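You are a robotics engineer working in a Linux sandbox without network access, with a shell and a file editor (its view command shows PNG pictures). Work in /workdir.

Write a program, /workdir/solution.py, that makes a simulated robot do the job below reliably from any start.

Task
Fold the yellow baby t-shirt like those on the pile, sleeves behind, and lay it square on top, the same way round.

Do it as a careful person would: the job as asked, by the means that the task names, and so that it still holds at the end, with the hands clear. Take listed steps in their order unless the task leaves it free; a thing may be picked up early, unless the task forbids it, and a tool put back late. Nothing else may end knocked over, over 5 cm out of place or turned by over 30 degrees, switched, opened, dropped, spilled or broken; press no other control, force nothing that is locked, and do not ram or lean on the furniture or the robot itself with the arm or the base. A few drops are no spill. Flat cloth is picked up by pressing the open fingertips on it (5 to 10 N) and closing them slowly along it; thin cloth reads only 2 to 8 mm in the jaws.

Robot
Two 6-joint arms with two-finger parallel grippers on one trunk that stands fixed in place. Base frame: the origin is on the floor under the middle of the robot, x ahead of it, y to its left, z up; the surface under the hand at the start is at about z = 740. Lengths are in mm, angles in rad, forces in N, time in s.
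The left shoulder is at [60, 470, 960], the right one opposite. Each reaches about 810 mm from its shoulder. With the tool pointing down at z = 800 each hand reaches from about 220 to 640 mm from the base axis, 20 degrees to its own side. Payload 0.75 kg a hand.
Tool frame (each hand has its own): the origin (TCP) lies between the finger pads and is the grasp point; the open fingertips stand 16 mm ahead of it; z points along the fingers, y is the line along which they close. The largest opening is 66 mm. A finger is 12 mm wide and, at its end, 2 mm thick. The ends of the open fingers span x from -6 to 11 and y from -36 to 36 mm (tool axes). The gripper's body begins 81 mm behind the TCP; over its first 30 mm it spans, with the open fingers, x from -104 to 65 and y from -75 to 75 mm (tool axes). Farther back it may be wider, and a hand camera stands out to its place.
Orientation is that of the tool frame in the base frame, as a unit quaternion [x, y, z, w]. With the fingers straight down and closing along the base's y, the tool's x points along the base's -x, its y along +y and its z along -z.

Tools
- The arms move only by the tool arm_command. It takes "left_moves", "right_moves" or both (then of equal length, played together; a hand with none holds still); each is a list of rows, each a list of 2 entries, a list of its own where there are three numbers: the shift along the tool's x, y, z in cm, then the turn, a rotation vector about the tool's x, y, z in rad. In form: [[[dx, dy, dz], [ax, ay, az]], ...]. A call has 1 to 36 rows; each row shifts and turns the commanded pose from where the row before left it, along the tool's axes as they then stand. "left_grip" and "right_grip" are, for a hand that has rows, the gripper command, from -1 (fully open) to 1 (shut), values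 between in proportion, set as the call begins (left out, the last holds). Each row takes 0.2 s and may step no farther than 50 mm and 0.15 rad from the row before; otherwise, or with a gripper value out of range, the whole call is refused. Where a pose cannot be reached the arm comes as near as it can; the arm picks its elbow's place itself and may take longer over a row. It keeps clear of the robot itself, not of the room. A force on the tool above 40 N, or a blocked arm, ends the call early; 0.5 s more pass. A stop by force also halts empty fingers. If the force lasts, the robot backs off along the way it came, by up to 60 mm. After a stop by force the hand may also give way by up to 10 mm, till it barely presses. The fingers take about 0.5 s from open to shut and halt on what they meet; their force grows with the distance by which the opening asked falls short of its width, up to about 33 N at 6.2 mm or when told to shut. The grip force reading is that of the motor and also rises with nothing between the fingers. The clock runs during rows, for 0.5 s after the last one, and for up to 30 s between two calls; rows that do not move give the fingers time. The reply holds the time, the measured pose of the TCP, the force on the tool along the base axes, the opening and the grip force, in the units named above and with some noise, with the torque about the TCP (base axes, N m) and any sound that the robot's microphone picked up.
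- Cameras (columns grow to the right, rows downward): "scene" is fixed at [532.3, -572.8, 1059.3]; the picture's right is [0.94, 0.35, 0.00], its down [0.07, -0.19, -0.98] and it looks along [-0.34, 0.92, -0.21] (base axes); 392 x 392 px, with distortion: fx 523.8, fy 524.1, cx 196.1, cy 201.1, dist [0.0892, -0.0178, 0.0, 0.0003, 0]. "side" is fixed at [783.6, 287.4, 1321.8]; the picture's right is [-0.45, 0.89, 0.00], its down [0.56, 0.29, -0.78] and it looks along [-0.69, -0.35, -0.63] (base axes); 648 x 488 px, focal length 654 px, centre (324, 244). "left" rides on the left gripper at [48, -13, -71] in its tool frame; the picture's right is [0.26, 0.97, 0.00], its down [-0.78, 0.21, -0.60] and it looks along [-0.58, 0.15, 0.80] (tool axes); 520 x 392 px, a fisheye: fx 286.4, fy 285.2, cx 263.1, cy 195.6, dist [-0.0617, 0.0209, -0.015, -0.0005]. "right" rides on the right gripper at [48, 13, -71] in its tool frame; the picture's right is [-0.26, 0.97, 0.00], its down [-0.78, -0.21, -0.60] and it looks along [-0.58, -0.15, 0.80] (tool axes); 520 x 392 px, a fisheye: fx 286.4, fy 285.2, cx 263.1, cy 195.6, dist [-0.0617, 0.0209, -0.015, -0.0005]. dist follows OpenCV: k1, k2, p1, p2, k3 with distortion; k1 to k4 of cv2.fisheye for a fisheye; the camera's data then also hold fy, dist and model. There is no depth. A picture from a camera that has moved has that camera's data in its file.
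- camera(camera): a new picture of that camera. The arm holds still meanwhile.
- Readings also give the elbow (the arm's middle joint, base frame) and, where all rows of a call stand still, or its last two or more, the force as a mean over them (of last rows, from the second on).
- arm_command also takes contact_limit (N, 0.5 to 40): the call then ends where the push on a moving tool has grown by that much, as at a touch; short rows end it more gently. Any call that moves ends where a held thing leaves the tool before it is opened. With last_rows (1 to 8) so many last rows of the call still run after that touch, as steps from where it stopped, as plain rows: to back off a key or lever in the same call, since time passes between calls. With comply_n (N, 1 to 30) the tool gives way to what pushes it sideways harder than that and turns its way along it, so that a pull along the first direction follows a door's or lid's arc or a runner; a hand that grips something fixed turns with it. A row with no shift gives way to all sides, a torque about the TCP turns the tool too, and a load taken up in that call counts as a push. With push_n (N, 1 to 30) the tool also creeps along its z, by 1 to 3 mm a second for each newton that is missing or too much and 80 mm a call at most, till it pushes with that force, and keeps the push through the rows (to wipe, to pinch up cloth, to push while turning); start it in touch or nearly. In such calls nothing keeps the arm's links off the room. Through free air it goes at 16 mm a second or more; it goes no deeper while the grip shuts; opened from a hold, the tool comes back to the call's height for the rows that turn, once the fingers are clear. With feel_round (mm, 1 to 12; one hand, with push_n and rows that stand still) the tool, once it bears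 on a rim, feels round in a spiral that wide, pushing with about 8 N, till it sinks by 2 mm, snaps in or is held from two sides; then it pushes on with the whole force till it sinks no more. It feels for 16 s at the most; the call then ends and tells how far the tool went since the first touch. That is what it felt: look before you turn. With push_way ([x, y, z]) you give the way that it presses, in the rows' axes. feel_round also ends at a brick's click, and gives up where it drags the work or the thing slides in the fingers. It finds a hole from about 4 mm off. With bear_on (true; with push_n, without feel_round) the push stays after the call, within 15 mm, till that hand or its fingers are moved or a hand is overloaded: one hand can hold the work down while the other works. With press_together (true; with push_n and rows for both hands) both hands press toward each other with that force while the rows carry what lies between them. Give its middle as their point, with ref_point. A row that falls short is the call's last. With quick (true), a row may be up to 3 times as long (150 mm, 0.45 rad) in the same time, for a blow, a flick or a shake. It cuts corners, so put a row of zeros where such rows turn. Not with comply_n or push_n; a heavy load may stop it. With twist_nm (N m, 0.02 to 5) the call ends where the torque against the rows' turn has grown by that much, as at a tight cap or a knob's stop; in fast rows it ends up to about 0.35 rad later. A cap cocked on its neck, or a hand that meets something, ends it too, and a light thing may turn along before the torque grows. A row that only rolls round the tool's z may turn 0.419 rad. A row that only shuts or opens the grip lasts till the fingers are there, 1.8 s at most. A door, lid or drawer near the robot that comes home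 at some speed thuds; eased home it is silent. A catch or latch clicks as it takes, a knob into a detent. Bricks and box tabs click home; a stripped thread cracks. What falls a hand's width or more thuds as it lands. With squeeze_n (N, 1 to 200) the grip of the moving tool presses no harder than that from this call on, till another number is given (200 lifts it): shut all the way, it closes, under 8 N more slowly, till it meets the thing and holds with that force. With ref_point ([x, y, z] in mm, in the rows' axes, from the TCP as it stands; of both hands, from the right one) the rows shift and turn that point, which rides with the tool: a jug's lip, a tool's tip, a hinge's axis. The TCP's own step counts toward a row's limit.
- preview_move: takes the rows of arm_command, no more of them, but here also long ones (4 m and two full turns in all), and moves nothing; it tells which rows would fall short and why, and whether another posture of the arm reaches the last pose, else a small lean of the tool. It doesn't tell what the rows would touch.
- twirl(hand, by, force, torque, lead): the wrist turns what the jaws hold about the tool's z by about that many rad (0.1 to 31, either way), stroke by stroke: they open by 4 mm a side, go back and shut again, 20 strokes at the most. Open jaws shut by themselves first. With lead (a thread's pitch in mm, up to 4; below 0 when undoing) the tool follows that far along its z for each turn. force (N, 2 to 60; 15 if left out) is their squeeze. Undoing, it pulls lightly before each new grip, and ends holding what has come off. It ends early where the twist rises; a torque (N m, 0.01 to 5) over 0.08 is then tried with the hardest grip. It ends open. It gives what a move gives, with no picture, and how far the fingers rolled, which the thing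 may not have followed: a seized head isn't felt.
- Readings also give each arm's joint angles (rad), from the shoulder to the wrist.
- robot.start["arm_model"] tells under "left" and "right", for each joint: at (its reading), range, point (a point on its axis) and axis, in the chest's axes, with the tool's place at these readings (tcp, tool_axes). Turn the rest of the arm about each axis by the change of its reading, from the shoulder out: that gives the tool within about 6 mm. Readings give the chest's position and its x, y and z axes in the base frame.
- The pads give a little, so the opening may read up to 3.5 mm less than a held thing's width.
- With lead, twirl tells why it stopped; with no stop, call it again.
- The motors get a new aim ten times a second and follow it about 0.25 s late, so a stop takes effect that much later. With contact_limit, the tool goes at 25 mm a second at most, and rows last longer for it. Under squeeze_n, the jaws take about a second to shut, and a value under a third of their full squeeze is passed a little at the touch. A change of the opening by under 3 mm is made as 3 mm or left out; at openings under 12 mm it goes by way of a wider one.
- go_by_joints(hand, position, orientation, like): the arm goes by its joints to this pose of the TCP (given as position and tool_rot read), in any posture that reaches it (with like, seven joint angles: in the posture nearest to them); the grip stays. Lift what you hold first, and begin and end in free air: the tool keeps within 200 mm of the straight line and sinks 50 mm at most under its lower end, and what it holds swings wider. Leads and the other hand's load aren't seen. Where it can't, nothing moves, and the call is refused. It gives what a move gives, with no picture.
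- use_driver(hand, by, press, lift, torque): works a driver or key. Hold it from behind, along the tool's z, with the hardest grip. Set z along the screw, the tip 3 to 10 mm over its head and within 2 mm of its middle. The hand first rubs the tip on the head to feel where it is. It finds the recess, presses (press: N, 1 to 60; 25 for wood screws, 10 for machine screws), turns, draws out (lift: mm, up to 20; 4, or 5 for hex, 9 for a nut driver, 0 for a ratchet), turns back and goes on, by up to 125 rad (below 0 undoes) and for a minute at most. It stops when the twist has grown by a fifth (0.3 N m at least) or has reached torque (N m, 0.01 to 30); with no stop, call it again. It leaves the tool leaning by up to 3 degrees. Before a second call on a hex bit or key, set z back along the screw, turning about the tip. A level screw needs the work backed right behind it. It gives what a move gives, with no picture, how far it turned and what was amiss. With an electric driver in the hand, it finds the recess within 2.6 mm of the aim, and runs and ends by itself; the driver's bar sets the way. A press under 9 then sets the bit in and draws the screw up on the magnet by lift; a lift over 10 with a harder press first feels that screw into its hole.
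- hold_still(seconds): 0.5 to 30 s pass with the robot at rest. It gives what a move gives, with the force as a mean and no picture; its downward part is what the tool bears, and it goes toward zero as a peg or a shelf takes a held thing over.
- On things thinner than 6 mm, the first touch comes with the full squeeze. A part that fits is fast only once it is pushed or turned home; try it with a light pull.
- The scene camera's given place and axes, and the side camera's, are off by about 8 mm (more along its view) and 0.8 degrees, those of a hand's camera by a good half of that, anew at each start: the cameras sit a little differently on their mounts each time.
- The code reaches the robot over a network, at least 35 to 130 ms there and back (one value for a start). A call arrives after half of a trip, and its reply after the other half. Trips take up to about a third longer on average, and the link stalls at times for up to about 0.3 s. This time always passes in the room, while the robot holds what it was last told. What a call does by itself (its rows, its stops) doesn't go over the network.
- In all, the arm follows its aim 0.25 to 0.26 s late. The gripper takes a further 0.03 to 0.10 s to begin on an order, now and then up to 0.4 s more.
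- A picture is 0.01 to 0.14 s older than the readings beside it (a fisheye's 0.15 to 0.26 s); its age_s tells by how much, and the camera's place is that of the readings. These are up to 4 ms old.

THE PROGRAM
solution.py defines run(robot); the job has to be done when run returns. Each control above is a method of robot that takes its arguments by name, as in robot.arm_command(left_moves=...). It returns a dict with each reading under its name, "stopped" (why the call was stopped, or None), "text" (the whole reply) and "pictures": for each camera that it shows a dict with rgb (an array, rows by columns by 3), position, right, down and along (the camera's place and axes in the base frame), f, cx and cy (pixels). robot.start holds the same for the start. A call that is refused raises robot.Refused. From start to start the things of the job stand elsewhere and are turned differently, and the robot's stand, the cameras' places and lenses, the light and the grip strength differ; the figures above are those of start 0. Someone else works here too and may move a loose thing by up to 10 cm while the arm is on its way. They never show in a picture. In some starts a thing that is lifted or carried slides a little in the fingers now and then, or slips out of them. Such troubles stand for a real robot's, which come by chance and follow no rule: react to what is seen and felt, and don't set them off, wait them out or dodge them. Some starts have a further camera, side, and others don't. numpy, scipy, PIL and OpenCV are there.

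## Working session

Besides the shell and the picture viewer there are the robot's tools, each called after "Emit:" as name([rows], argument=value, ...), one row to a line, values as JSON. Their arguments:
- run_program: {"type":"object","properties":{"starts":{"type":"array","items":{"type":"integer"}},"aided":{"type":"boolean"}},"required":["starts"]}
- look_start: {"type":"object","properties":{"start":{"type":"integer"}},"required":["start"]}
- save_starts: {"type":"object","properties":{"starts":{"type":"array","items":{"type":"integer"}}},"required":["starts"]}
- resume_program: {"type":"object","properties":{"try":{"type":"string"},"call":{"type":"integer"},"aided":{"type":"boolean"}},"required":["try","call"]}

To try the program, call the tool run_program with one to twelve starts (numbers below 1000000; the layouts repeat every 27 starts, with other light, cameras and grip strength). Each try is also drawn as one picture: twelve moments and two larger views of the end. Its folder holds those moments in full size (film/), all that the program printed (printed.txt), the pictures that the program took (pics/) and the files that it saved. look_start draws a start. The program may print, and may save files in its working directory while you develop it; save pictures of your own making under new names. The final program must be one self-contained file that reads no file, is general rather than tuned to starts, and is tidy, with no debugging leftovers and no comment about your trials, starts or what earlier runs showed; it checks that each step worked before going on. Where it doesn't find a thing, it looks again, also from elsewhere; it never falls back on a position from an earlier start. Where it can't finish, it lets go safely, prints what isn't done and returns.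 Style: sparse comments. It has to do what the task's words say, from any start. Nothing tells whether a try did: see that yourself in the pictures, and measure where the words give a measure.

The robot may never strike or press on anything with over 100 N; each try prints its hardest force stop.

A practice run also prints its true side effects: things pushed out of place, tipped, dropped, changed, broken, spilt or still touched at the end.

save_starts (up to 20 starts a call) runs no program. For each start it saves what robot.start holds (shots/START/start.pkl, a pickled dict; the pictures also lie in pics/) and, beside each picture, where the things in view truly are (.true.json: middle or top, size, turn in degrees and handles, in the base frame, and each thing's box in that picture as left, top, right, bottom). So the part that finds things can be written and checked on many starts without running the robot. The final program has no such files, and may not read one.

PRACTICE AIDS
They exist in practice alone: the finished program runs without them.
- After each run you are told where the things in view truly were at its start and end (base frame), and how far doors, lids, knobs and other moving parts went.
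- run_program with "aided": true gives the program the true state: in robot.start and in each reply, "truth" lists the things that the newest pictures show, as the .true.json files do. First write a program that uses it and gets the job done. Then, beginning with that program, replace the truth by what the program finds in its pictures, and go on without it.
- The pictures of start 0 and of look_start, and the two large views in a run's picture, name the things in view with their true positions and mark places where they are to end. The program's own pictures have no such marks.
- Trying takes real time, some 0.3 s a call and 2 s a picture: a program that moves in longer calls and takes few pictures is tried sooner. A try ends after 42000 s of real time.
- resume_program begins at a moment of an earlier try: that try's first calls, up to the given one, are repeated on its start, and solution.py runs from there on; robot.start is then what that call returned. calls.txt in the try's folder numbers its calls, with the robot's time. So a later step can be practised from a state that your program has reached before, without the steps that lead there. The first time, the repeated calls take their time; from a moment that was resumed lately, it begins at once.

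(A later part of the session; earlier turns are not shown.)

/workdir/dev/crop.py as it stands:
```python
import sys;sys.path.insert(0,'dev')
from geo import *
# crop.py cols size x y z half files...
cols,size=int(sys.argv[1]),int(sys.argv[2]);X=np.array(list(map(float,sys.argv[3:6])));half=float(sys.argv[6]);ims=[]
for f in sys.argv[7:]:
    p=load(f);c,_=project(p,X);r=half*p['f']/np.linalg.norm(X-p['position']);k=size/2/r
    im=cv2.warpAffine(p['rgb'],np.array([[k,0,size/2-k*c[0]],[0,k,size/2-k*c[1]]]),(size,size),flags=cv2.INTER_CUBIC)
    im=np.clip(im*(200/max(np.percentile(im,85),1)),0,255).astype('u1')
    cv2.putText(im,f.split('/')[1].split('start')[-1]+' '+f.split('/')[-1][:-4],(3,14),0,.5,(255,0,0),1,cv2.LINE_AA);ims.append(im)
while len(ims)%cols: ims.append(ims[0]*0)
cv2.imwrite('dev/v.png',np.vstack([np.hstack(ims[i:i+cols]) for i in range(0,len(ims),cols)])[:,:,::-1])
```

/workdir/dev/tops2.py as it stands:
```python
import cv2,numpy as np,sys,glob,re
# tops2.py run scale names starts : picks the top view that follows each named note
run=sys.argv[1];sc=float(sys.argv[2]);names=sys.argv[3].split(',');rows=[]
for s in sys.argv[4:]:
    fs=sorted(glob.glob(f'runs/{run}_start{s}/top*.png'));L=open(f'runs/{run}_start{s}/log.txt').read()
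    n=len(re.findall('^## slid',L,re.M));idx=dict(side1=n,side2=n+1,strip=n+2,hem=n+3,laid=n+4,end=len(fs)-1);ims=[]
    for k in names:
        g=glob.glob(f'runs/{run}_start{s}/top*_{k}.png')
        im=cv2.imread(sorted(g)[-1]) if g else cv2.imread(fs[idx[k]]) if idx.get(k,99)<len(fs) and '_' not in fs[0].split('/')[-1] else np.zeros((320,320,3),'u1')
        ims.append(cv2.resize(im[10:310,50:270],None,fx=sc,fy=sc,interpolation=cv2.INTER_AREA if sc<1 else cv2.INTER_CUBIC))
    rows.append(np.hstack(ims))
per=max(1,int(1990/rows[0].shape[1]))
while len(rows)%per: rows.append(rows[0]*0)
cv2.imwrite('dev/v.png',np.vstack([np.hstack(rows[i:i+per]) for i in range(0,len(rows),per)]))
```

Emit:
run_program(starts=[0,1,2,4,7,10,13,14,18,19,21,24], aided=true)

```text
start 0: the program ran to its end; ended at 166 s after 98 calls; force stops 0; side effects: none; picture: runs/017_start0/film.png
truly, at the start (base frame, mm): baby t-shirt middle [462.0, 69.0, 742.0], its own corners (two of the hem, then the upper outer ends) [[276.0, 199.0, 742.0], [283.0, -70.0, 744.0], [554.0, -138.0, 743.0], [544.0, 280.0, 743.0]], the middle of its top edge [622.0, 73.0, 742.0], 100% lying open; folded baby t-shirt middle [339.0, -351.0, 770.0], turned -54.0 degrees; folded baby t-shirt middle [340.0, -361.0, 750.0], turned -57.0 degrees
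truly, at the end (base frame, mm): baby t-shirt middle [337.0, -362.0, 795.0], its own corners (two of the hem, then the upper outer ends) [[358.0, -288.0, 784.0], [406.0, -361.0, 794.0], [376.0, -320.0, 785.0], [379.0, -312.0, 788.0]], the middle of its top edge [418.0, -322.0, 782.0], 31% lying open; folded baby t-shirt middle [342.0, -356.0, 770.0], turned -58.0 degrees; folded baby t-shirt middle [340.0, -356.0, 750.0], turned -58.0 degrees
0 {'g': 45, 'pitch': 31, 'w_hem': 72}
side2 <263 68 -4.2> [130 134 142 150 150]
laid -93 83 [[73 85 81] [81 87 95]]
time 166.3

start 1: the program ran to its end; ended at 155 s after 88 calls; force stops 0; side effects: none; picture: runs/017_start1/film.png
truly, at the start (base frame, mm): baby t-shirt middle [380.0, 33.0, 742.0], its own corners (two of the hem, then the upper outer ends) [[179.0, 139.0, 742.0], [220.0, -127.0, 744.0], [498.0, -160.0, 743.0], [435.0, 253.0, 743.0]], the middle of its top edge [539.0, 58.0, 742.0], 100% lying open; folded baby t-shirt middle [438.0, -334.0, 770.0], turned -95.0 degrees; folded baby t-shirt middle [434.0, -347.0, 750.0], turned -97.0 degrees
truly, at the end (base frame, mm): baby t-shirt middle [427.0, -341.0, 792.0], its own corners (two of the hem, then the upper outer ends) [[502.0, -293.0, 787.0], [476.0, -417.0, 787.0], [493.0, -375.0, 784.0], [484.0, -329.0, 786.0]], the middle of its top edge [513.0, -354.0, 782.0], 32% lying open; folded baby t-shirt middle [431.0, -336.0, 770.0], turned -98.0 degrees; folded baby t-shirt middle [430.0, -340.0, 750.0], turned -98.0 degrees
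1 {'g': 38, 'pitch': 35, 'w_hem': 72}
side2 <271 37 0.8> [125 132 152 166 180]
laid -89 85 [[75 85 97] [87 99 107]]
time 154.4

start 2: the program ran to its end; ended at 170 s after 96 calls; force stops 0; side effects: none; picture: runs/017_start2/film.png
truly, at the start (base frame, mm): baby t-shirt middle [409.0, -41.0, 742.0], its own corners (two of the hem, then the upper outer ends) [[228.0, 95.0, 742.0], [225.0, -174.0, 744.0], [494.0, -251.0, 743.0], [498.0, 167.0, 743.0]], the middle of its top edge [569.0, -42.0, 742.0], 100% lying open; folded baby t-shirt middle [337.0, -366.0, 770.0], turned -61.0 degrees; folded baby t-shirt middle [337.0, -372.0, 750.0], turned -64.0 degrees
truly, at the end (base frame, mm): baby t-shirt middle [327.0, -373.0, 794.0], its own corners (two of the hem, then the upper outer ends) [[359.0, -290.0, 798.0], [391.0, -379.0, 794.0], [332.0, -403.0, 810.0], [384.0, -341.0, 787.0]], the middle of its top edge [411.0, -349.0, 782.0], 29% lying open; folded baby t-shirt middle [336.0, -371.0, 770.0], turned -72.0 degrees; folded baby t-shirt middle [335.0, -368.0, 750.0], turned -72.0 degrees
2 {'g': 32, 'pitch': 38, 'w_hem': 72}
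side2 <257 55 -4.5> [120 128 144 148 140]
laid -93 85 [[73 87 87] [75 81 83]]
time 169.9

start 4: the program ran to its end; ended at 121 s after 69 calls; force stops 0; side effects: none; picture: runs/017_start4/film.png
truly, at the start (base frame, mm): baby t-shirt middle [441.0, 34.0, 742.0], its own corners (two of the hem, then the upper outer ends) [[265.0, 176.0, 742.0], [253.0, -93.0, 744.0], [519.0, -179.0, 743.0], [537.0, 239.0, 743.0]], the middle of its top edge [601.0, 27.0, 742.0], 100% lying open; folded baby t-shirt middle [477.0, -348.0, 770.0], turned -72.0 degrees; folded baby t-shirt middle [477.0, -351.0, 750.0], turned -75.0 degrees
truly, at the end (base frame, mm): baby t-shirt middle [471.0, -353.0, 792.0], its own corners (two of the hem, then the upper outer ends) [[522.0, -261.0, 784.0], [537.0, -404.0, 783.0], [522.0, -346.0, 788.0], [537.0, -316.0, 782.0]], the middle of its top edge [560.0, -349.0, 782.0], 33% lying open; folded baby t-shirt middle [473.0, -350.0, 770.0], turned -77.0 degrees; folded baby t-shirt middle [473.0, -345.0, 750.0], turned -78.0 degrees; rubber duck middle [800.0, -410.0, 778.0], turned -125.0 degrees
4 {'g': 45, 'pitch': 31, 'w_hem': 78, 'w_top': 72}
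side2 <252 35 -2.3> [134 142 150 154 158]
laid -95 85 [[79 85 97] [81 97 99]]
time 120.4

start 7: the program ran to its end; ended at 138 s after 80 calls; force stops 0; side effects: none; picture: runs/017_start7/film.png
truly, at the start (base frame, mm): baby t-shirt middle [392.0, 67.0, 742.0], its own corners (two of the hem, then the upper outer ends) [[210.0, 202.0, 742.0], [209.0, -67.0, 744.0], [478.0, -142.0, 743.0], [480.0, 276.0, 743.0]], the middle of its top edge [552.0, 66.0, 742.0], 100% lying open; folded baby t-shirt middle [324.0, -273.0, 770.0], turned -114.0 degrees; folded baby t-shirt middle [317.0, -283.0, 750.0], turned -117.0 degrees
truly, at the end (base frame, mm): baby t-shirt middle [317.0, -265.0, 794.0], its own corners (two of the hem, then the upper outer ends) [[401.0, -226.0, 781.0], [317.0, -374.0, 793.0], [353.0, -282.0, 787.0], [378.0, -276.0, 782.0]], the middle of its top edge [404.0, -300.0, 782.0], 33% lying open; folded baby t-shirt middle [323.0, -275.0, 770.0], turned -116.0 degrees; folded baby t-shirt middle [320.0, -279.0, 750.0], turned -115.0 degrees
7 {'g': 38, 'pitch': 35, 'w_hem': 78}
side2 <271 61 -3.1> [140 146 150 156 154]
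laid -95 83 [[84 101 87] [73 93 81]]
time 137.6

start 10: the program ran to its end; ended at 172 s after 100 calls; force stops 0; side effects: none; picture: runs/017_start10/film.png
truly, at the start (base frame, mm): baby t-shirt middle [431.0, -110.0, 742.0], its own corners (two of the hem, then the upper outer ends) [[227.0, -12.0, 742.0], [278.0, -277.0, 744.0], [557.0, -299.0, 743.0], [478.0, 111.0, 743.0]], the middle of its top edge [590.0, -80.0, 742.0], 100% lying open; folded baby t-shirt middle [438.0, -453.0, 770.0], turned -79.0 degrees; folded baby t-shirt middle [438.0, -456.0, 750.0], turned -81.0 degrees
truly, at the end (base frame, mm): baby t-shirt middle [429.0, -461.0, 794.0], its own corners (two of the hem, then the upper outer ends) [[474.0, -390.0, 786.0], [501.0, -509.0, 791.0], [474.0, -459.0, 788.0], [490.0, -452.0, 783.0]], the middle of its top edge [521.0, -458.0, 782.0], 32% lying open; folded baby t-shirt middle [435.0, -457.0, 770.0], turned -82.0 degrees; folded baby t-shirt middle [435.0, -454.0, 750.0], turned -82.0 degrees; rubber duck middle [800.0, -510.0, 778.0], turned -125.0 degrees
10 {'g': 32, 'pitch': 38, 'w_hem': 78}
side2 <261 48 -1.6> [133 140 148 152 146]
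laid -89 85 [[77 85 93] [84 99 99]]
time 171.3

start 13: the program ran to its end; ended at 155 s after 90 calls; force stops 0; side effects: none; picture: runs/017_start13/film.png
truly, at the start (base frame, mm): baby t-shirt middle [445.0, -11.0, 742.0], its own corners (two of the hem, then the upper outer ends) [[249.0, 103.0, 742.0], [278.0, -164.0, 744.0], [555.0, -209.0, 743.0], [509.0, 207.0, 743.0]], the middle of its top edge [605.0, 7.0, 742.0], 100% lying open; folded baby t-shirt middle [467.0, -398.0, 770.0], turned -100.0 degrees; folded baby t-shirt middle [462.0, -414.0, 750.0], turned -103.0 degrees
truly, at the end (base frame, mm): baby t-shirt middle [451.0, -404.0, 795.0], its own corners (two of the hem, then the upper outer ends) [[532.0, -369.0, 784.0], [492.0, -459.0, 794.0], [506.0, -410.0, 794.0], [519.0, -398.0, 782.0]], the middle of its top edge [529.0, -433.0, 782.0], 30% lying open; folded baby t-shirt middle [457.0, -407.0, 770.0], turned -107.0 degrees; folded baby t-shirt middle [459.0, -410.0, 750.0], turned -106.0 degrees; rubber duck middle [800.0, -460.0, 778.0], turned -125.0 degrees
13 {'g': 45, 'pitch': 31, 'w_hem': 66}
side2 <262 49 -3.8> [122 122 134 146 154]
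laid -95 79 [[71 89 103] [72 83 91]]
time 154.3

start 14: the program ran to its end; ended at 186 s after 111 calls; force stops 0; side effects: none; picture: runs/017_start14/film.png
truly, at the start (base frame, mm): baby t-shirt middle [384.0, -84.0, 742.0], its own corners (two of the hem, then the upper outer ends) [[223.0, 76.0, 742.0], [184.0, -190.0, 744.0], [440.0, -303.0, 743.0], [501.0, 110.0, 743.0]], the middle of its top edge [543.0, -107.0, 742.0], 100% lying open; folded baby t-shirt middle [456.0, -505.0, 770.0], turned -119.0 degrees; folded baby t-shirt middle [449.0, -512.0, 750.0], turned -121.0 degrees
truly, at the end (base frame, mm): baby t-shirt middle [453.0, -494.0, 793.0], its own corners (two of the hem, then the upper outer ends) [[522.0, -506.0, 791.0], [489.0, -552.0, 788.0], [508.0, -535.0, 789.0], [489.0, -530.0, 801.0]], the middle of its top edge [532.0, -531.0, 782.0], 30% lying open; folded baby t-shirt middle [461.0, -501.0, 770.0], turned -123.0 degrees; folded baby t-shirt middle [459.0, -502.0, 750.0], turned -123.0 degrees; rubber duck middle [750.0, -560.0, 778.0], turned -125.0 degrees; cotton bud pot middle [740.0, -700.0, 787.0], turned -70.0 degrees
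14 {'g': 38, 'pitch': 35, 'w_hem': 66}
side2 <266 43 -1.8> [112 126 144 154 162]
laid -99 77 [[75 87 91] [73 85 93]]
time 185.5

start 18: the program ran to its end; ended at 175 s after 100 calls; force stops 0; side effects: none; picture: runs/017_start18/film.png
truly, at the start (base frame, mm): baby t-shirt middle [406.0, 21.0, 742.0], its own corners (two of the hem, then the upper outer ends) [[194.0, 100.0, 742.0], [269.0, -159.0, 744.0], [549.0, -156.0, 743.0], [433.0, 246.0, 743.0]], the middle of its top edge [561.0, 65.0, 742.0], 100% lying open; folded baby t-shirt middle [462.0, -306.0, 770.0], turned -66.0 degrees; folded baby t-shirt middle [463.0, -309.0, 750.0], turned -68.0 degrees
truly, at the end (base frame, mm): baby t-shirt middle [452.0, -316.0, 792.0], its own corners (two of the hem, then the upper outer ends) [[504.0, -226.0, 780.0], [513.0, -365.0, 790.0], [500.0, -320.0, 786.0], [503.0, -291.0, 785.0]], the middle of its top edge [537.0, -290.0, 780.0], 32% lying open; folded baby t-shirt middle [453.0, -321.0, 770.0], turned -73.0 degrees; folded baby t-shirt middle [452.0, -310.0, 750.0], turned -72.0 degrees; rubber duck middle [750.0, -410.0, 778.0], turned -125.0 degrees
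18 {'g': 38, 'pitch': 35, 'w_hem': 72, 'mid_open': 34}
side2 <265 13 3.8> [138 140 154 158 156]
laid -95 85 [[79 91 103] [79 91 91]]
time 174.7

start 19: the program ran to its end; ended at 155 s after 90 calls; force stops 0; side effects: none; picture: runs/017_start19/film.png
truly, at the start (base frame, mm): baby t-shirt middle [498.0, -95.0, 742.0], its own corners (two of the hem, then the upper outer ends) [[306.0, 27.0, 742.0], [326.0, -242.0, 744.0], [600.0, -297.0, 743.0], [570.0, 120.0, 743.0]], the middle of its top edge [658.0, -83.0, 742.0], 100% lying open; folded baby t-shirt middle [460.0, -364.0, 770.0], turned -109.0 degrees; folded baby t-shirt middle [454.0, -378.0, 750.0], turned -112.0 degrees
truly, at the end (base frame, mm): baby t-shirt middle [441.0, -367.0, 794.0], its own corners (two of the hem, then the upper outer ends) [[513.0, -375.0, 795.0], [493.0, -418.0, 796.0], [493.0, -372.0, 798.0], [482.0, -414.0, 802.0]], the middle of its top edge [518.0, -395.0, 783.0], 28% lying open; folded baby t-shirt middle [451.0, -364.0, 770.0], turned -111.0 degrees; folded baby t-shirt middle [447.0, -372.0, 750.0], turned -110.0 degrees
19 {'g': 38, 'pitch': 35, 'w_hem': 72, 'mid_open': 56}
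side2 <262 42 1.1> [122 126 142 150 156]
laid -95 77 [[67 73 73] [76 87 95]]
time 155.1

start 21: the program ran to its end; ended at 167 s after 100 calls; force stops 0; side effects: none; picture: runs/017_start21/film.png
truly, at the start (base frame, mm): baby t-shirt middle [469.0, 124.0, 742.0], its own corners (two of the hem, then the upper outer ends) [[281.0, 251.0, 742.0], [292.0, -18.0, 744.0], [564.0, -81.0, 743.0], [548.0, 336.0, 743.0]], the middle of its top edge [629.0, 130.0, 742.0], 100% lying open; folded baby t-shirt middle [386.0, -266.0, 770.0], turned -49.0 degrees; folded baby t-shirt middle [387.0, -276.0, 750.0], turned -52.0 degrees
truly, at the end (base frame, mm): baby t-shirt middle [374.0, -281.0, 792.0], its own corners (two of the hem, then the upper outer ends) [[354.0, -168.0, 742.0], [457.0, -325.0, 780.0], [409.0, -279.0, 785.0], [419.0, -264.0, 790.0]], the middle of its top edge [454.0, -232.0, 782.0], 35% lying open; folded baby t-shirt middle [381.0, -272.0, 770.0], turned -56.0 degrees; folded baby t-shirt middle [377.0, -273.0, 750.0], turned -58.0 degrees
21 {'g': 45, 'pitch': 33, 'w_hem': 72, 'drop': 26}
side2 <258 56 -3.9> [154 152 150 152 148]
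laid -101 85 [[85 97 87] [89 99 95]]
time 166.7

start 24: the program ran to its end; ended at 179 s after 100 calls; force stops 0; side effects: none; picture: runs/017_start24/film.png
truly, at the start (base frame, mm): baby t-shirt middle [449.0, -60.0, 742.0], its own corners (two of the hem, then the upper outer ends) [[227.0, -18.0, 742.0], [345.0, -260.0, 744.0], [620.0, -209.0, 743.0], [436.0, 167.0, 743.0]], the middle of its top edge [594.0, 11.0, 742.0], 100% lying open; folded baby t-shirt middle [344.0, -444.0, 770.0], turned -96.0 degrees; folded baby t-shirt middle [339.0, -458.0, 750.0], turned -99.0 degrees
truly, at the end (base frame, mm): baby t-shirt middle [336.0, -443.0, 793.0], its own corners (two of the hem, then the upper outer ends) [[399.0, -396.0, 786.0], [369.0, -505.0, 796.0], [389.0, -468.0, 784.0], [398.0, -468.0, 787.0]], the middle of its top edge [424.0, -457.0, 782.0], 31% lying open; folded baby t-shirt middle [337.0, -450.0, 770.0], turned -103.0 degrees; folded baby t-shirt middle [338.0, -454.0, 750.0], turned -102.0 degrees
24 {'g': 45, 'pitch': 33, 'w_hem': 74, 'w_top': 74, 'drop': 8}
side2 <272 48 -3.1> [124 128 142 148 150]
laid -91 87 [[77 91 89] [73 81 91]]
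time 179.0
```

```bash
cd /workdir && python3 dev/tops2.py 017 1.1 side2,laid,stack 0 1 2 4 7 10 13 14 18 19 21 24
```

```text
(no output)
```

View /workdir/dev/v.png

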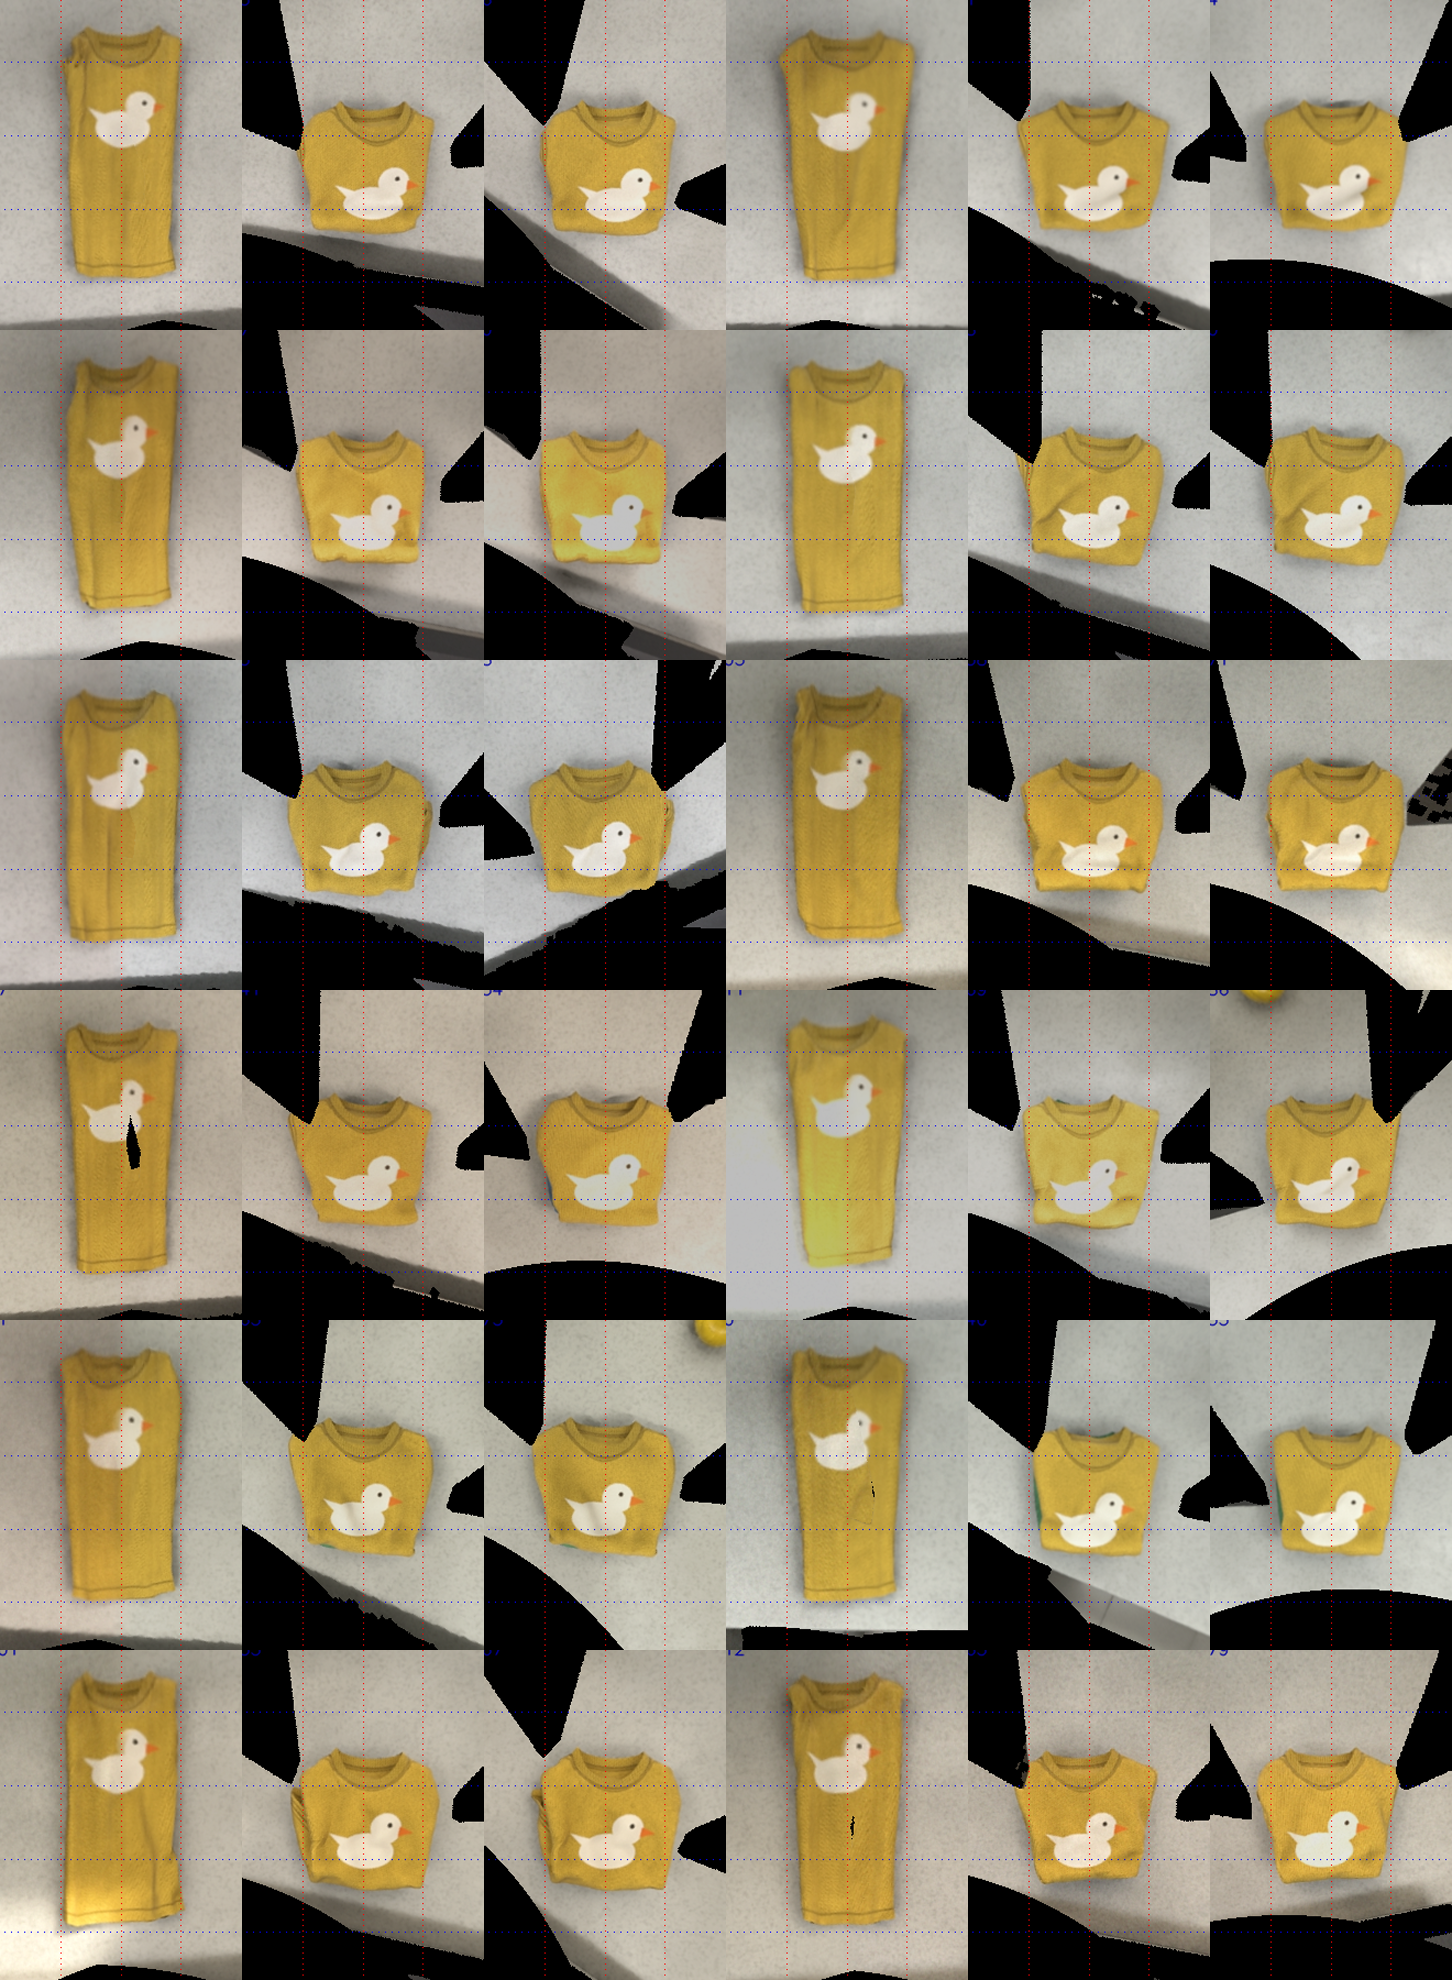

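View /workdir/runs/017_start0/film.png

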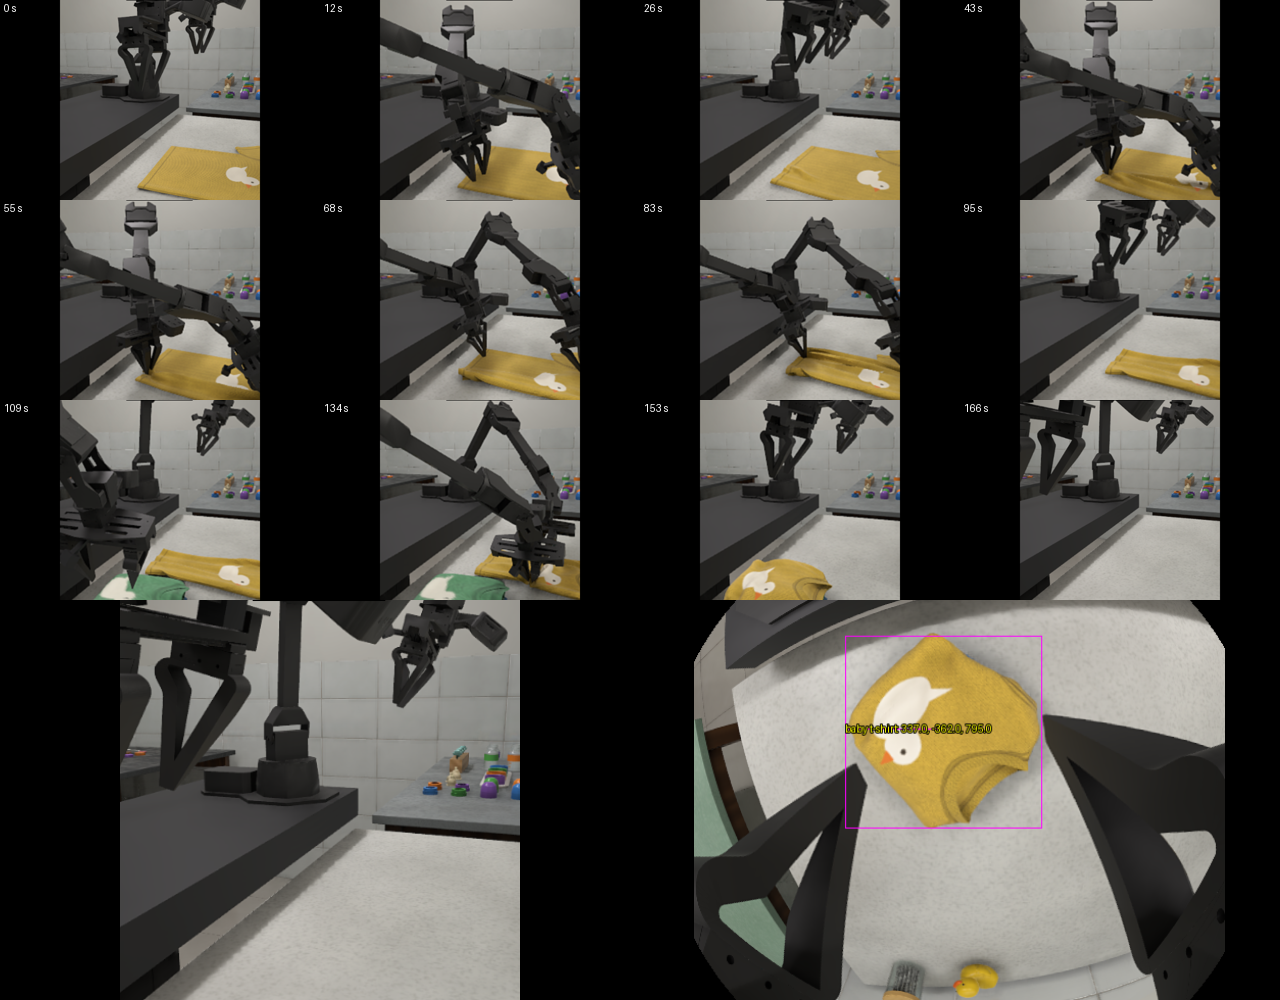

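```bash
cd /workdir && for s in 0 1 2 4 7 10 13 14 18 19 21 24; do echo "== $s"; grep -E '^## (bite|side|strip|laid|stack|pile|push)' runs/017_start$s/log.txt | cut -c1-150; ls runs/017_start$s/pics | grep -E 'side|scene' | grep png | tr '\n' ' '; echo; done | head -230
```

```text
== 0
## bite r:[2.4 [2.1 3.8 1.3]] l:[3.2 [3.0 -0.43 7.0]]
## bite r:[3.2 [4.8 8.8 2.3]] l:[4.6 [-1.8 3.4 -1.8]]
## bite r:[3.5 [3.0 7.1 2.3]]
## bite r:[4.3 [1.8 7.1 3.0]]
## side1 0.70 <260 29 -3.8> [63 61 63 65 67]
## bite l:[4.3 [1.0 -4.5 4.2]] r:[3.0 [2.4 -1.2 -1.2]]
## bite r:[4.3 [0.18 5.5 -0.54]]
## side2 <263 68 -4.2> [130 134 142 150 150]
## pile 0.64 <344 -355 36.2>
## push <347 -133 1.0> 90 12
## pile 0.67 <331 -141 8.3>
## strip <262 67 -4.2>
## bite l:[7.3 [3.5 -1.6 -3.7]] r:[3.8 [-0.82 2.0 -1.8]]
## bite r:[4.9 [1.1 3.0 -2.9]]
## laid -93 83 [[73 85 81] [81 87 95]]
## push <344 -355 36.2> -90 -9.6
## stack 0.81 <348 -359 33.4>
000_scene.png 000_side.png 024_side.png 051_side.png 071_side.png 087_side.png 101_side.png 103_side.png 106_side.png 113_side.png 121_side.png 
== 1
## bite l:[3.5 [-1.7 -2.1 4.7]] r:[3.0 [0.19 3.4 5.8]]
## bite r:[3.2 [5.5 5.4 2.5]] l:[3.2 [-2.5 2.7 -2.5]]
## bite r:[3.2 [6.9 6.1 2.6]] l:[4.3 [-2.0 -4.0 -2.5]]
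## bite r:[4.6 [4.4 2.5 1.6]]
## side1 0.68 <272 8 1.1> [59 61 69 75 77]
## bite l:[3.8 [5.2 -3.8 3.9]] r:[5.4 [3.3 -1.1 -0.28]]
## side2 <271 37 0.8> [125 132 152 166 180]
## pile 0.65 <439 -337 -4.6>
## push <362 -152 13.0> 90 -6.4
## pile 0.66 <354 -156 20.9>
## strip <271 37 0.8>
## bite l:[6.8 [6.1 -1.9 -1.4]] r:[6.5 [4.0 1.2 -1.3]]
## laid -89 85 [[75 85 97] [87 99 107]]
## push <439 -337 -4.6> -90 9.4
## stack 0.82 <432 -338 -6.8>
000_scene.png 000_side.png 024_side.png 051_side.png 065_side.png 082_side.png 090_side.png 092_side.png 094_side.png 102_side.png 110_side.png 
== 2
## bite l:[2.1 [-0.97 -1.1 3.3]] r:[3.4 [1.1 0.68 3.5]]
## bite r:[2.9 [8.0 6.9 3.7]] l:[4.4 [-1.7 1.1 -1.3]]
## bite r:[3.6 [4.3 4.7 4.4]]
## bite r:[4.4 [6.0 1.4 4.7]]
## side1 0.60 <255 24 -4.3> [47 51 57 61 63]
## bite l:[5.5 [0.02 -3.9 4.0]] r:[3.9 [4.6 -1.1 -0.23]]
## side2 <257 55 -4.5> [120 128 144 148 140]
## pile 0.65 <335 -365 30.1>
## push <347 -142 5.0> 90 8.3
## pile 0.67 <342 -150 10.4>
## strip <257 56 -4.7>
## bite l:[5.7 [3.9 -3.2 0.28]] r:[4.4 [1.4 -0.44 -2.3]]
## bite r:[5.7 [3.5 0.62 -1.2]]
## laid -93 85 [[73 87 87] [75 81 83]]
## push <340 -365 26.1> -90 -5.4
## stack 0.81 <335 -371 19.7>
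000_scene.png 000_side.png 024_side.png 054_side.png 068_side.png 088_side.png 101_side.png 104_side.png 106_side.png 113_side.png 122_side.png 
== 4
## bite r:[5.9 [6.2 4.7 8.1]] l:[5.9 [4.9 0.06 5.0]]
## side1 0.73 <253 -9 1.0> [60 59 65 71 75]
## bite l:[5.6 [2.3 -3.1 4.1]] r:[7.0 [2.1 -3.8 -3.0]]
## side2 <252 35 -2.3> [134 142 150 154 158]
## pile 0.66 <482 -353 18.9>
## push <352 -165 9.0> 90 3.2
## pile 0.66 <349 -168 16.6>
## strip <252 34 -2.0>
## bite l:[8.1 [1.3 1.0 -3.7]] r:[6.4 [0.47 -2.9 -0.19]]
## laid -95 85 [[79 85 97] [81 97 99]]
## push <482 -353 18.9> -90 -0.74
## stack 0.78 <478 -355 14.5>
000_scene.png 000_side.png 024_side.png 039_side.png 058_side.png 066_side.png 069_side.png 071_side.png 079_side.png 087_side.png 
== 7
## bite l:[4.0 [-2.1 -2.9 5.7]] r:[3.8 [-0.06 6.3 6.8]]
## bite r:[3.7 [5.9 6.1 3.1]] l:[4.2 [-1.2 2.6 -0.74]]
## side1 0.62 <270 28 -1.8> [59 63 67 71 73]
## bite l:[4.4 [-0.82 -1.7 3.7]] r:[4.0 [3.4 -1.1 -0.61]]
## side2 <271 61 -3.1> [140 146 150 156 154]
## pile 0.68 <329 -272 -23.2>
## push <352 -142 5.0> 90 -16
## pile 0.66 <348 -143 10.2>
## strip <271 61 -3.1>
## bite l:[7.2 [0.34 -1.6 -2.4]] r:[5.3 [2.3 -1.9 -1.7]]
## laid -95 83 [[84 101 87] [73 93 81]]
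## push <329 -272 -23.2> -90 19
## stack 0.77 <328 -275 -25.5>
000_scene.png 000_side.png 024_side.png 038_side.png 053_side.png 071_side.png 079_side.png 082_side.png 084_side.png 092_side.png 100_side.png 
== 10
## bite l:[2.4 [0.66 -1.6 3.5]] r:[3.3 [-0.12 -1.0 4.7]]
## bite r:[3.1 [6.2 7.0 2.9]] l:[5.5 [-0.35 2.4 -1.7]]
## bite r:[3.5 [3.6 4.4 2.6]]
## bite r:[4.0 [4.1 2.1 1.6]]
## side1 0.76 <262 8 0.8> [61 61 63 65 65]
## bite l:[4.2 [-0.05 -3.3 4.1]] r:[3.1 [4.7 3.0 2.5]]
## bite r:[3.3 [1.6 3.5 2.2]]
## bite r:[5.1 [4.0 2.5 3.6]]
## side2 <261 48 -1.6> [133 140 148 152 146]
## pile 0.66 <447 -461 14.2>
## push <352 -148 5.0> 90 2.1
## pile 0.67 <353 -153 11.5>
## strip <261 49 -1.9>
## bite l:[5.1 [4.2 -3.4 -0.23]] r:[7.5 [-0.69 -0.90 -4.6]]
## laid -89 85 [[77 85 93] [84 99 99]]
## push <447 -461 14.2> -90 -0.62
## stack 0.80 <440 -465 9.9>
000_scene.png 000_side.png 024_side.png 051_side.png 078_side.png 096_side.png 104_side.png 106_side.png 109_side.png 116_side.png 124_side.png 
== 13
## bite l:[2.5 [1.4 0.42 4.9]] r:[3.4 [4.1 3.9 6.8]]
## bite r:[3.6 [2.1 6.3 2.5]] l:[6.9 [0.25 1.1 -0.58]]
## bite r:[3.4 [2.8 2.2 2.6]]
## bite r:[3.6 [3.4 3.3 4.1]]
## side1 0.53 <260 21 -3.5> [41 51 59 63 63]
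## bite l:[5.7 [2.9 -6.9 2.7]] r:[6.1 [2.8 -0.27 -3.7]]
## side2 <262 49 -3.8> [122 122 134 146 154]
## pile 0.69 <475 -399 -8.8>
## push <352 -145 9.0> 90 -4.7
## pile 0.65 <358 -147 15.4>
## strip <262 50 -4.0>
## bite l:[6.3 [2.7 -2.9 -1.7]] r:[5.0 [0.72 -1.8 -1.8]]
## laid -95 79 [[71 89 103] [72 83 91]]
## push <475 -399 -8.8> -90 6.5
## stack 0.74 <464 -409 -15.2>
000_scene.png 000_side.png 024_side.png 050_side.png 065_side.png 084_side.png 092_side.png 094_side.png 097_side.png 104_side.png 112_side.png 
== 14
## bite l:[2.2 [0.60 -1.6 10]] r:[3.4 [0.64 -1.3 -1.3]]
## bite l:[3.1 [-0.22 -0.80 1.7]] r:[2.9 [-0.50 6.6 4.9]]
## bite r:[3.4 [4.1 6.6 1.1]] l:[5.7 [-0.39 4.4 -2.8]]
## bite r:[3.8 [1.8 2.6 1.7]]
## side1 0.69 <266 9 0.2> [35 49 61 67 69]
## bite l:[4.1 [1.8 -4.9 4.1]] r:[2.8 [-0.18 -1.0 -4.2]]
## bite r:[3.4 [2.4 3.2 -3.6]]
## bite r:[4.5 [2.5 3.4 -4.5]]
## side2 <266 43 -1.8> [112 126 144 154 162]
## pile 0.65 <462 -509 -28.6>
## push <352 -154 5.0> 90 -6.6
## pile 0.66 <352 -157 12.7>
## strip <266 43 -2.0>
## bite l:[5.5 [3.5 -1.8 -1.9]] r:[4.1 [0.08 0.84 3.1]]
## bite r:[4.6 [1.8 1.6 2.6]]
## laid -99 77 [[75 87 91] [73 85 93]]
## push <462 -509 -28.6> -90 8.3
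## stack 0.80 <468 -504 -32.3>
000_scene.png 000_side.png 024_side.png 038_side.png 058_side.png 084_side.png 103_side.png 116_side.png 118_side.png 121_side.png 128_side.png 136_side.png 
== 18
## bite l:[3.2 [-1.6 -2.0 7.0]] r:[2.9 [-1.3 3.1 8.2]]
## bite r:[3.1 [8.8 4.5 2.0]] l:[3.6 [-1.1 0.82 -2.1]]
## bite r:[3.4 [9.3 3.2 1.1]] l:[3.8 [-2.2 -3.0 -2.2]]
## bite r:[4.2 [6.1 1.1 2.8]]
## side1 0.68 <265 -5 2.6> [51 63 71 77 79]
## bite l:[6.4 [2.2 -3.7 3.0]] r:[5.6 [3.3 -1.0 -2.6]]
## side2 <265 13 3.8> [138 140 154 158 156]
## pile 0.65 <466 -306 25.9>
## push <367 -172 17.0> 90 3.9
## pile 0.66 <367 -169 24.1>
## strip <265 12 3.8>
## bite l:[5.5 [4.1 -1.5 -0.96]] r:[3.1 [2.8 1.1 -1.9]]
## bite r:[4.1 [4.2 0.54 -1.9]]
## bite r:[6.9 [4.4 0.77 -0.88]]
## laid -95 85 [[79 91 103] [79 91 91]]
## push <466 -306 25.9> -90 -0.77
## stack 0.77 <461 -320 18.8>
000_scene.png 000_side.png 024_side.png 053_side.png 067_side.png 086_side.png 106_side.png 108_side.png 111_side.png 118_side.png 126_side.png 
== 19
## bite l:[2.7 [4.8 -1.5 6.2]] r:[3.6 [2.6 -3.0 5.4]]
## bite r:[3.5 [5.8 8.1 3.0]] l:[4.9 [1.3 -0.79 -1.8]]
## bite r:[3.4 [2.2 3.9 3.0]]
## bite r:[6.2 [3.5 4.8 2.9]]
## side1 0.71 <262 16 0.3> [51 57 63 67 71]
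## bite l:[5.7 [3.0 -3.2 1.8]] r:[4.3 [2.4 -0.53 -1.5]]
## side2 <262 42 1.1> [122 126 142 150 156]
## pile 0.68 <464 -369 -17.7>
## push <372 -142 17.0> 90 -10
## pile 0.65 <365 -146 23.3>
## strip <262 41 1.3>
## bite l:[6.2 [4.9 -0.11 0.32]] r:[6.4 [2.3 1.5 -1.4]]
## laid -95 77 [[67 73 73] [76 87 95]]
## push <464 -369 -17.7> -90 12
## stack 0.79 <456 -370 -18.4>
000_scene.png 000_side.png 024_side.png 052_side.png 066_side.png 085_side.png 093_side.png 095_side.png 097_side.png 105_side.png 113_side.png 
== 21
## bite r:[2.1 [2.7 4.0 11]] l:[3.1 [2.0 -0.28 3.9]]
## bite r:[3.4 [3.8 3.4 0.26]] l:[6.5 [-0.91 0.81 -2.3]]
## bite r:[3.6 [3.2 -0.65 -0.05]]
## bite r:[3.9 [5.0 2.3 -0.40]]
## side1 0.74 <256 34 -5.5> [61 59 65 67 63]
## bite l:[3.6 [4.3 -3.7 3.4]] r:[2.9 [2.7 0.57 -0.77]]
## bite l:[3.6 [5.0 -1.3 3.5]] r:[3.1 [2.2 2.5 -0.87]]
## bite l:[3.6 [6.1 -2.9 4.1]] r:[3.1 [4.5 5.0 -0.92]]
## side2 <258 56 -3.9> [154 152 150 152 148]
## pile 0.68 <391 -267 42.4>
## push <352 -151 5.0> 90 22
## pile 0.68 <348 -150 12.7>
## strip <258 57 -4.2>
## bite l:[8.1 [3.3 -1.5 -2.6]] r:[5.2 [-0.30 -0.92 -1.9]]
## laid -101 85 [[85 97 87] [89 99 95]]
## push <391 -267 42.4> -90 -18
## stack 0.81 <387 -273 35.3>
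000_scene.png 000_side.png 024_side.png 052_side.png 079_side.png 097_side.png 105_side.png 107_side.png 110_side.png 117_side.png 125_side.png 
== 24
## bite l:[2.5 [-0.94 0.39 4.5]] r:[3.2 [0.15 -2.1 3.6]]
## bite r:[3.2 [4.4 5.8 5.7]] l:[3.5 [-2.3 2.7 -2.4]]
## bite r:[3.2 [6.7 6.2 5.3]] l:[3.5 [-4.0 -0.98 -3.4]]
## bite r:[4.9 [7.4 4.3 5.3]] l:[5.5 [-1.8 -3.9 -2.5]]
## side1 0.63 <272 2 0.8> [57 59 63 65 63]
## bite l:[4.2 [1.6 -6.6 4.4]] r:[3.5 [1.6 0.36 -4.2]]
## bite r:[3.2 [0.59 1.6 -4.7]]
## bite r:[4.9 [2.5 3.8 -4.2]]
## side2 <272 48 -3.1> [124 128 142 148 150]
## pile 0.68 <348 -446 -4.6>
## push <352 -149 5.0> 90 -2.4
## pile 0.67 <350 -153 10.9>
## strip <272 48 -3.2>
## bite l:[6.9 [4.2 -2.4 -1.9]] r:[7.3 [2.5 -1.2 0.35]]
## laid -91 87 [[77 91 89] [73 81 91]]
## push <348 -446 -4.6> -90 3.9
## stack 0.79 <341 -453 -11.0>
000_scene.png 000_side.png 024_side.png 051_side.png 079_side.png 097_side.png 105_side.png 107_side.png 109_side.png 116_side.png 125_side.png 
```

```bash
cd /workdir && F=""; for s in 0 2 4 10 13 19; do fs=$(ls runs/017_start$s/pics/*_side.png | tail -5 | head -4); F="$F $fs"; done; python3 dev/crop.py 4 480 350 -60 850 210 $F
```

```text
(no output)
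```

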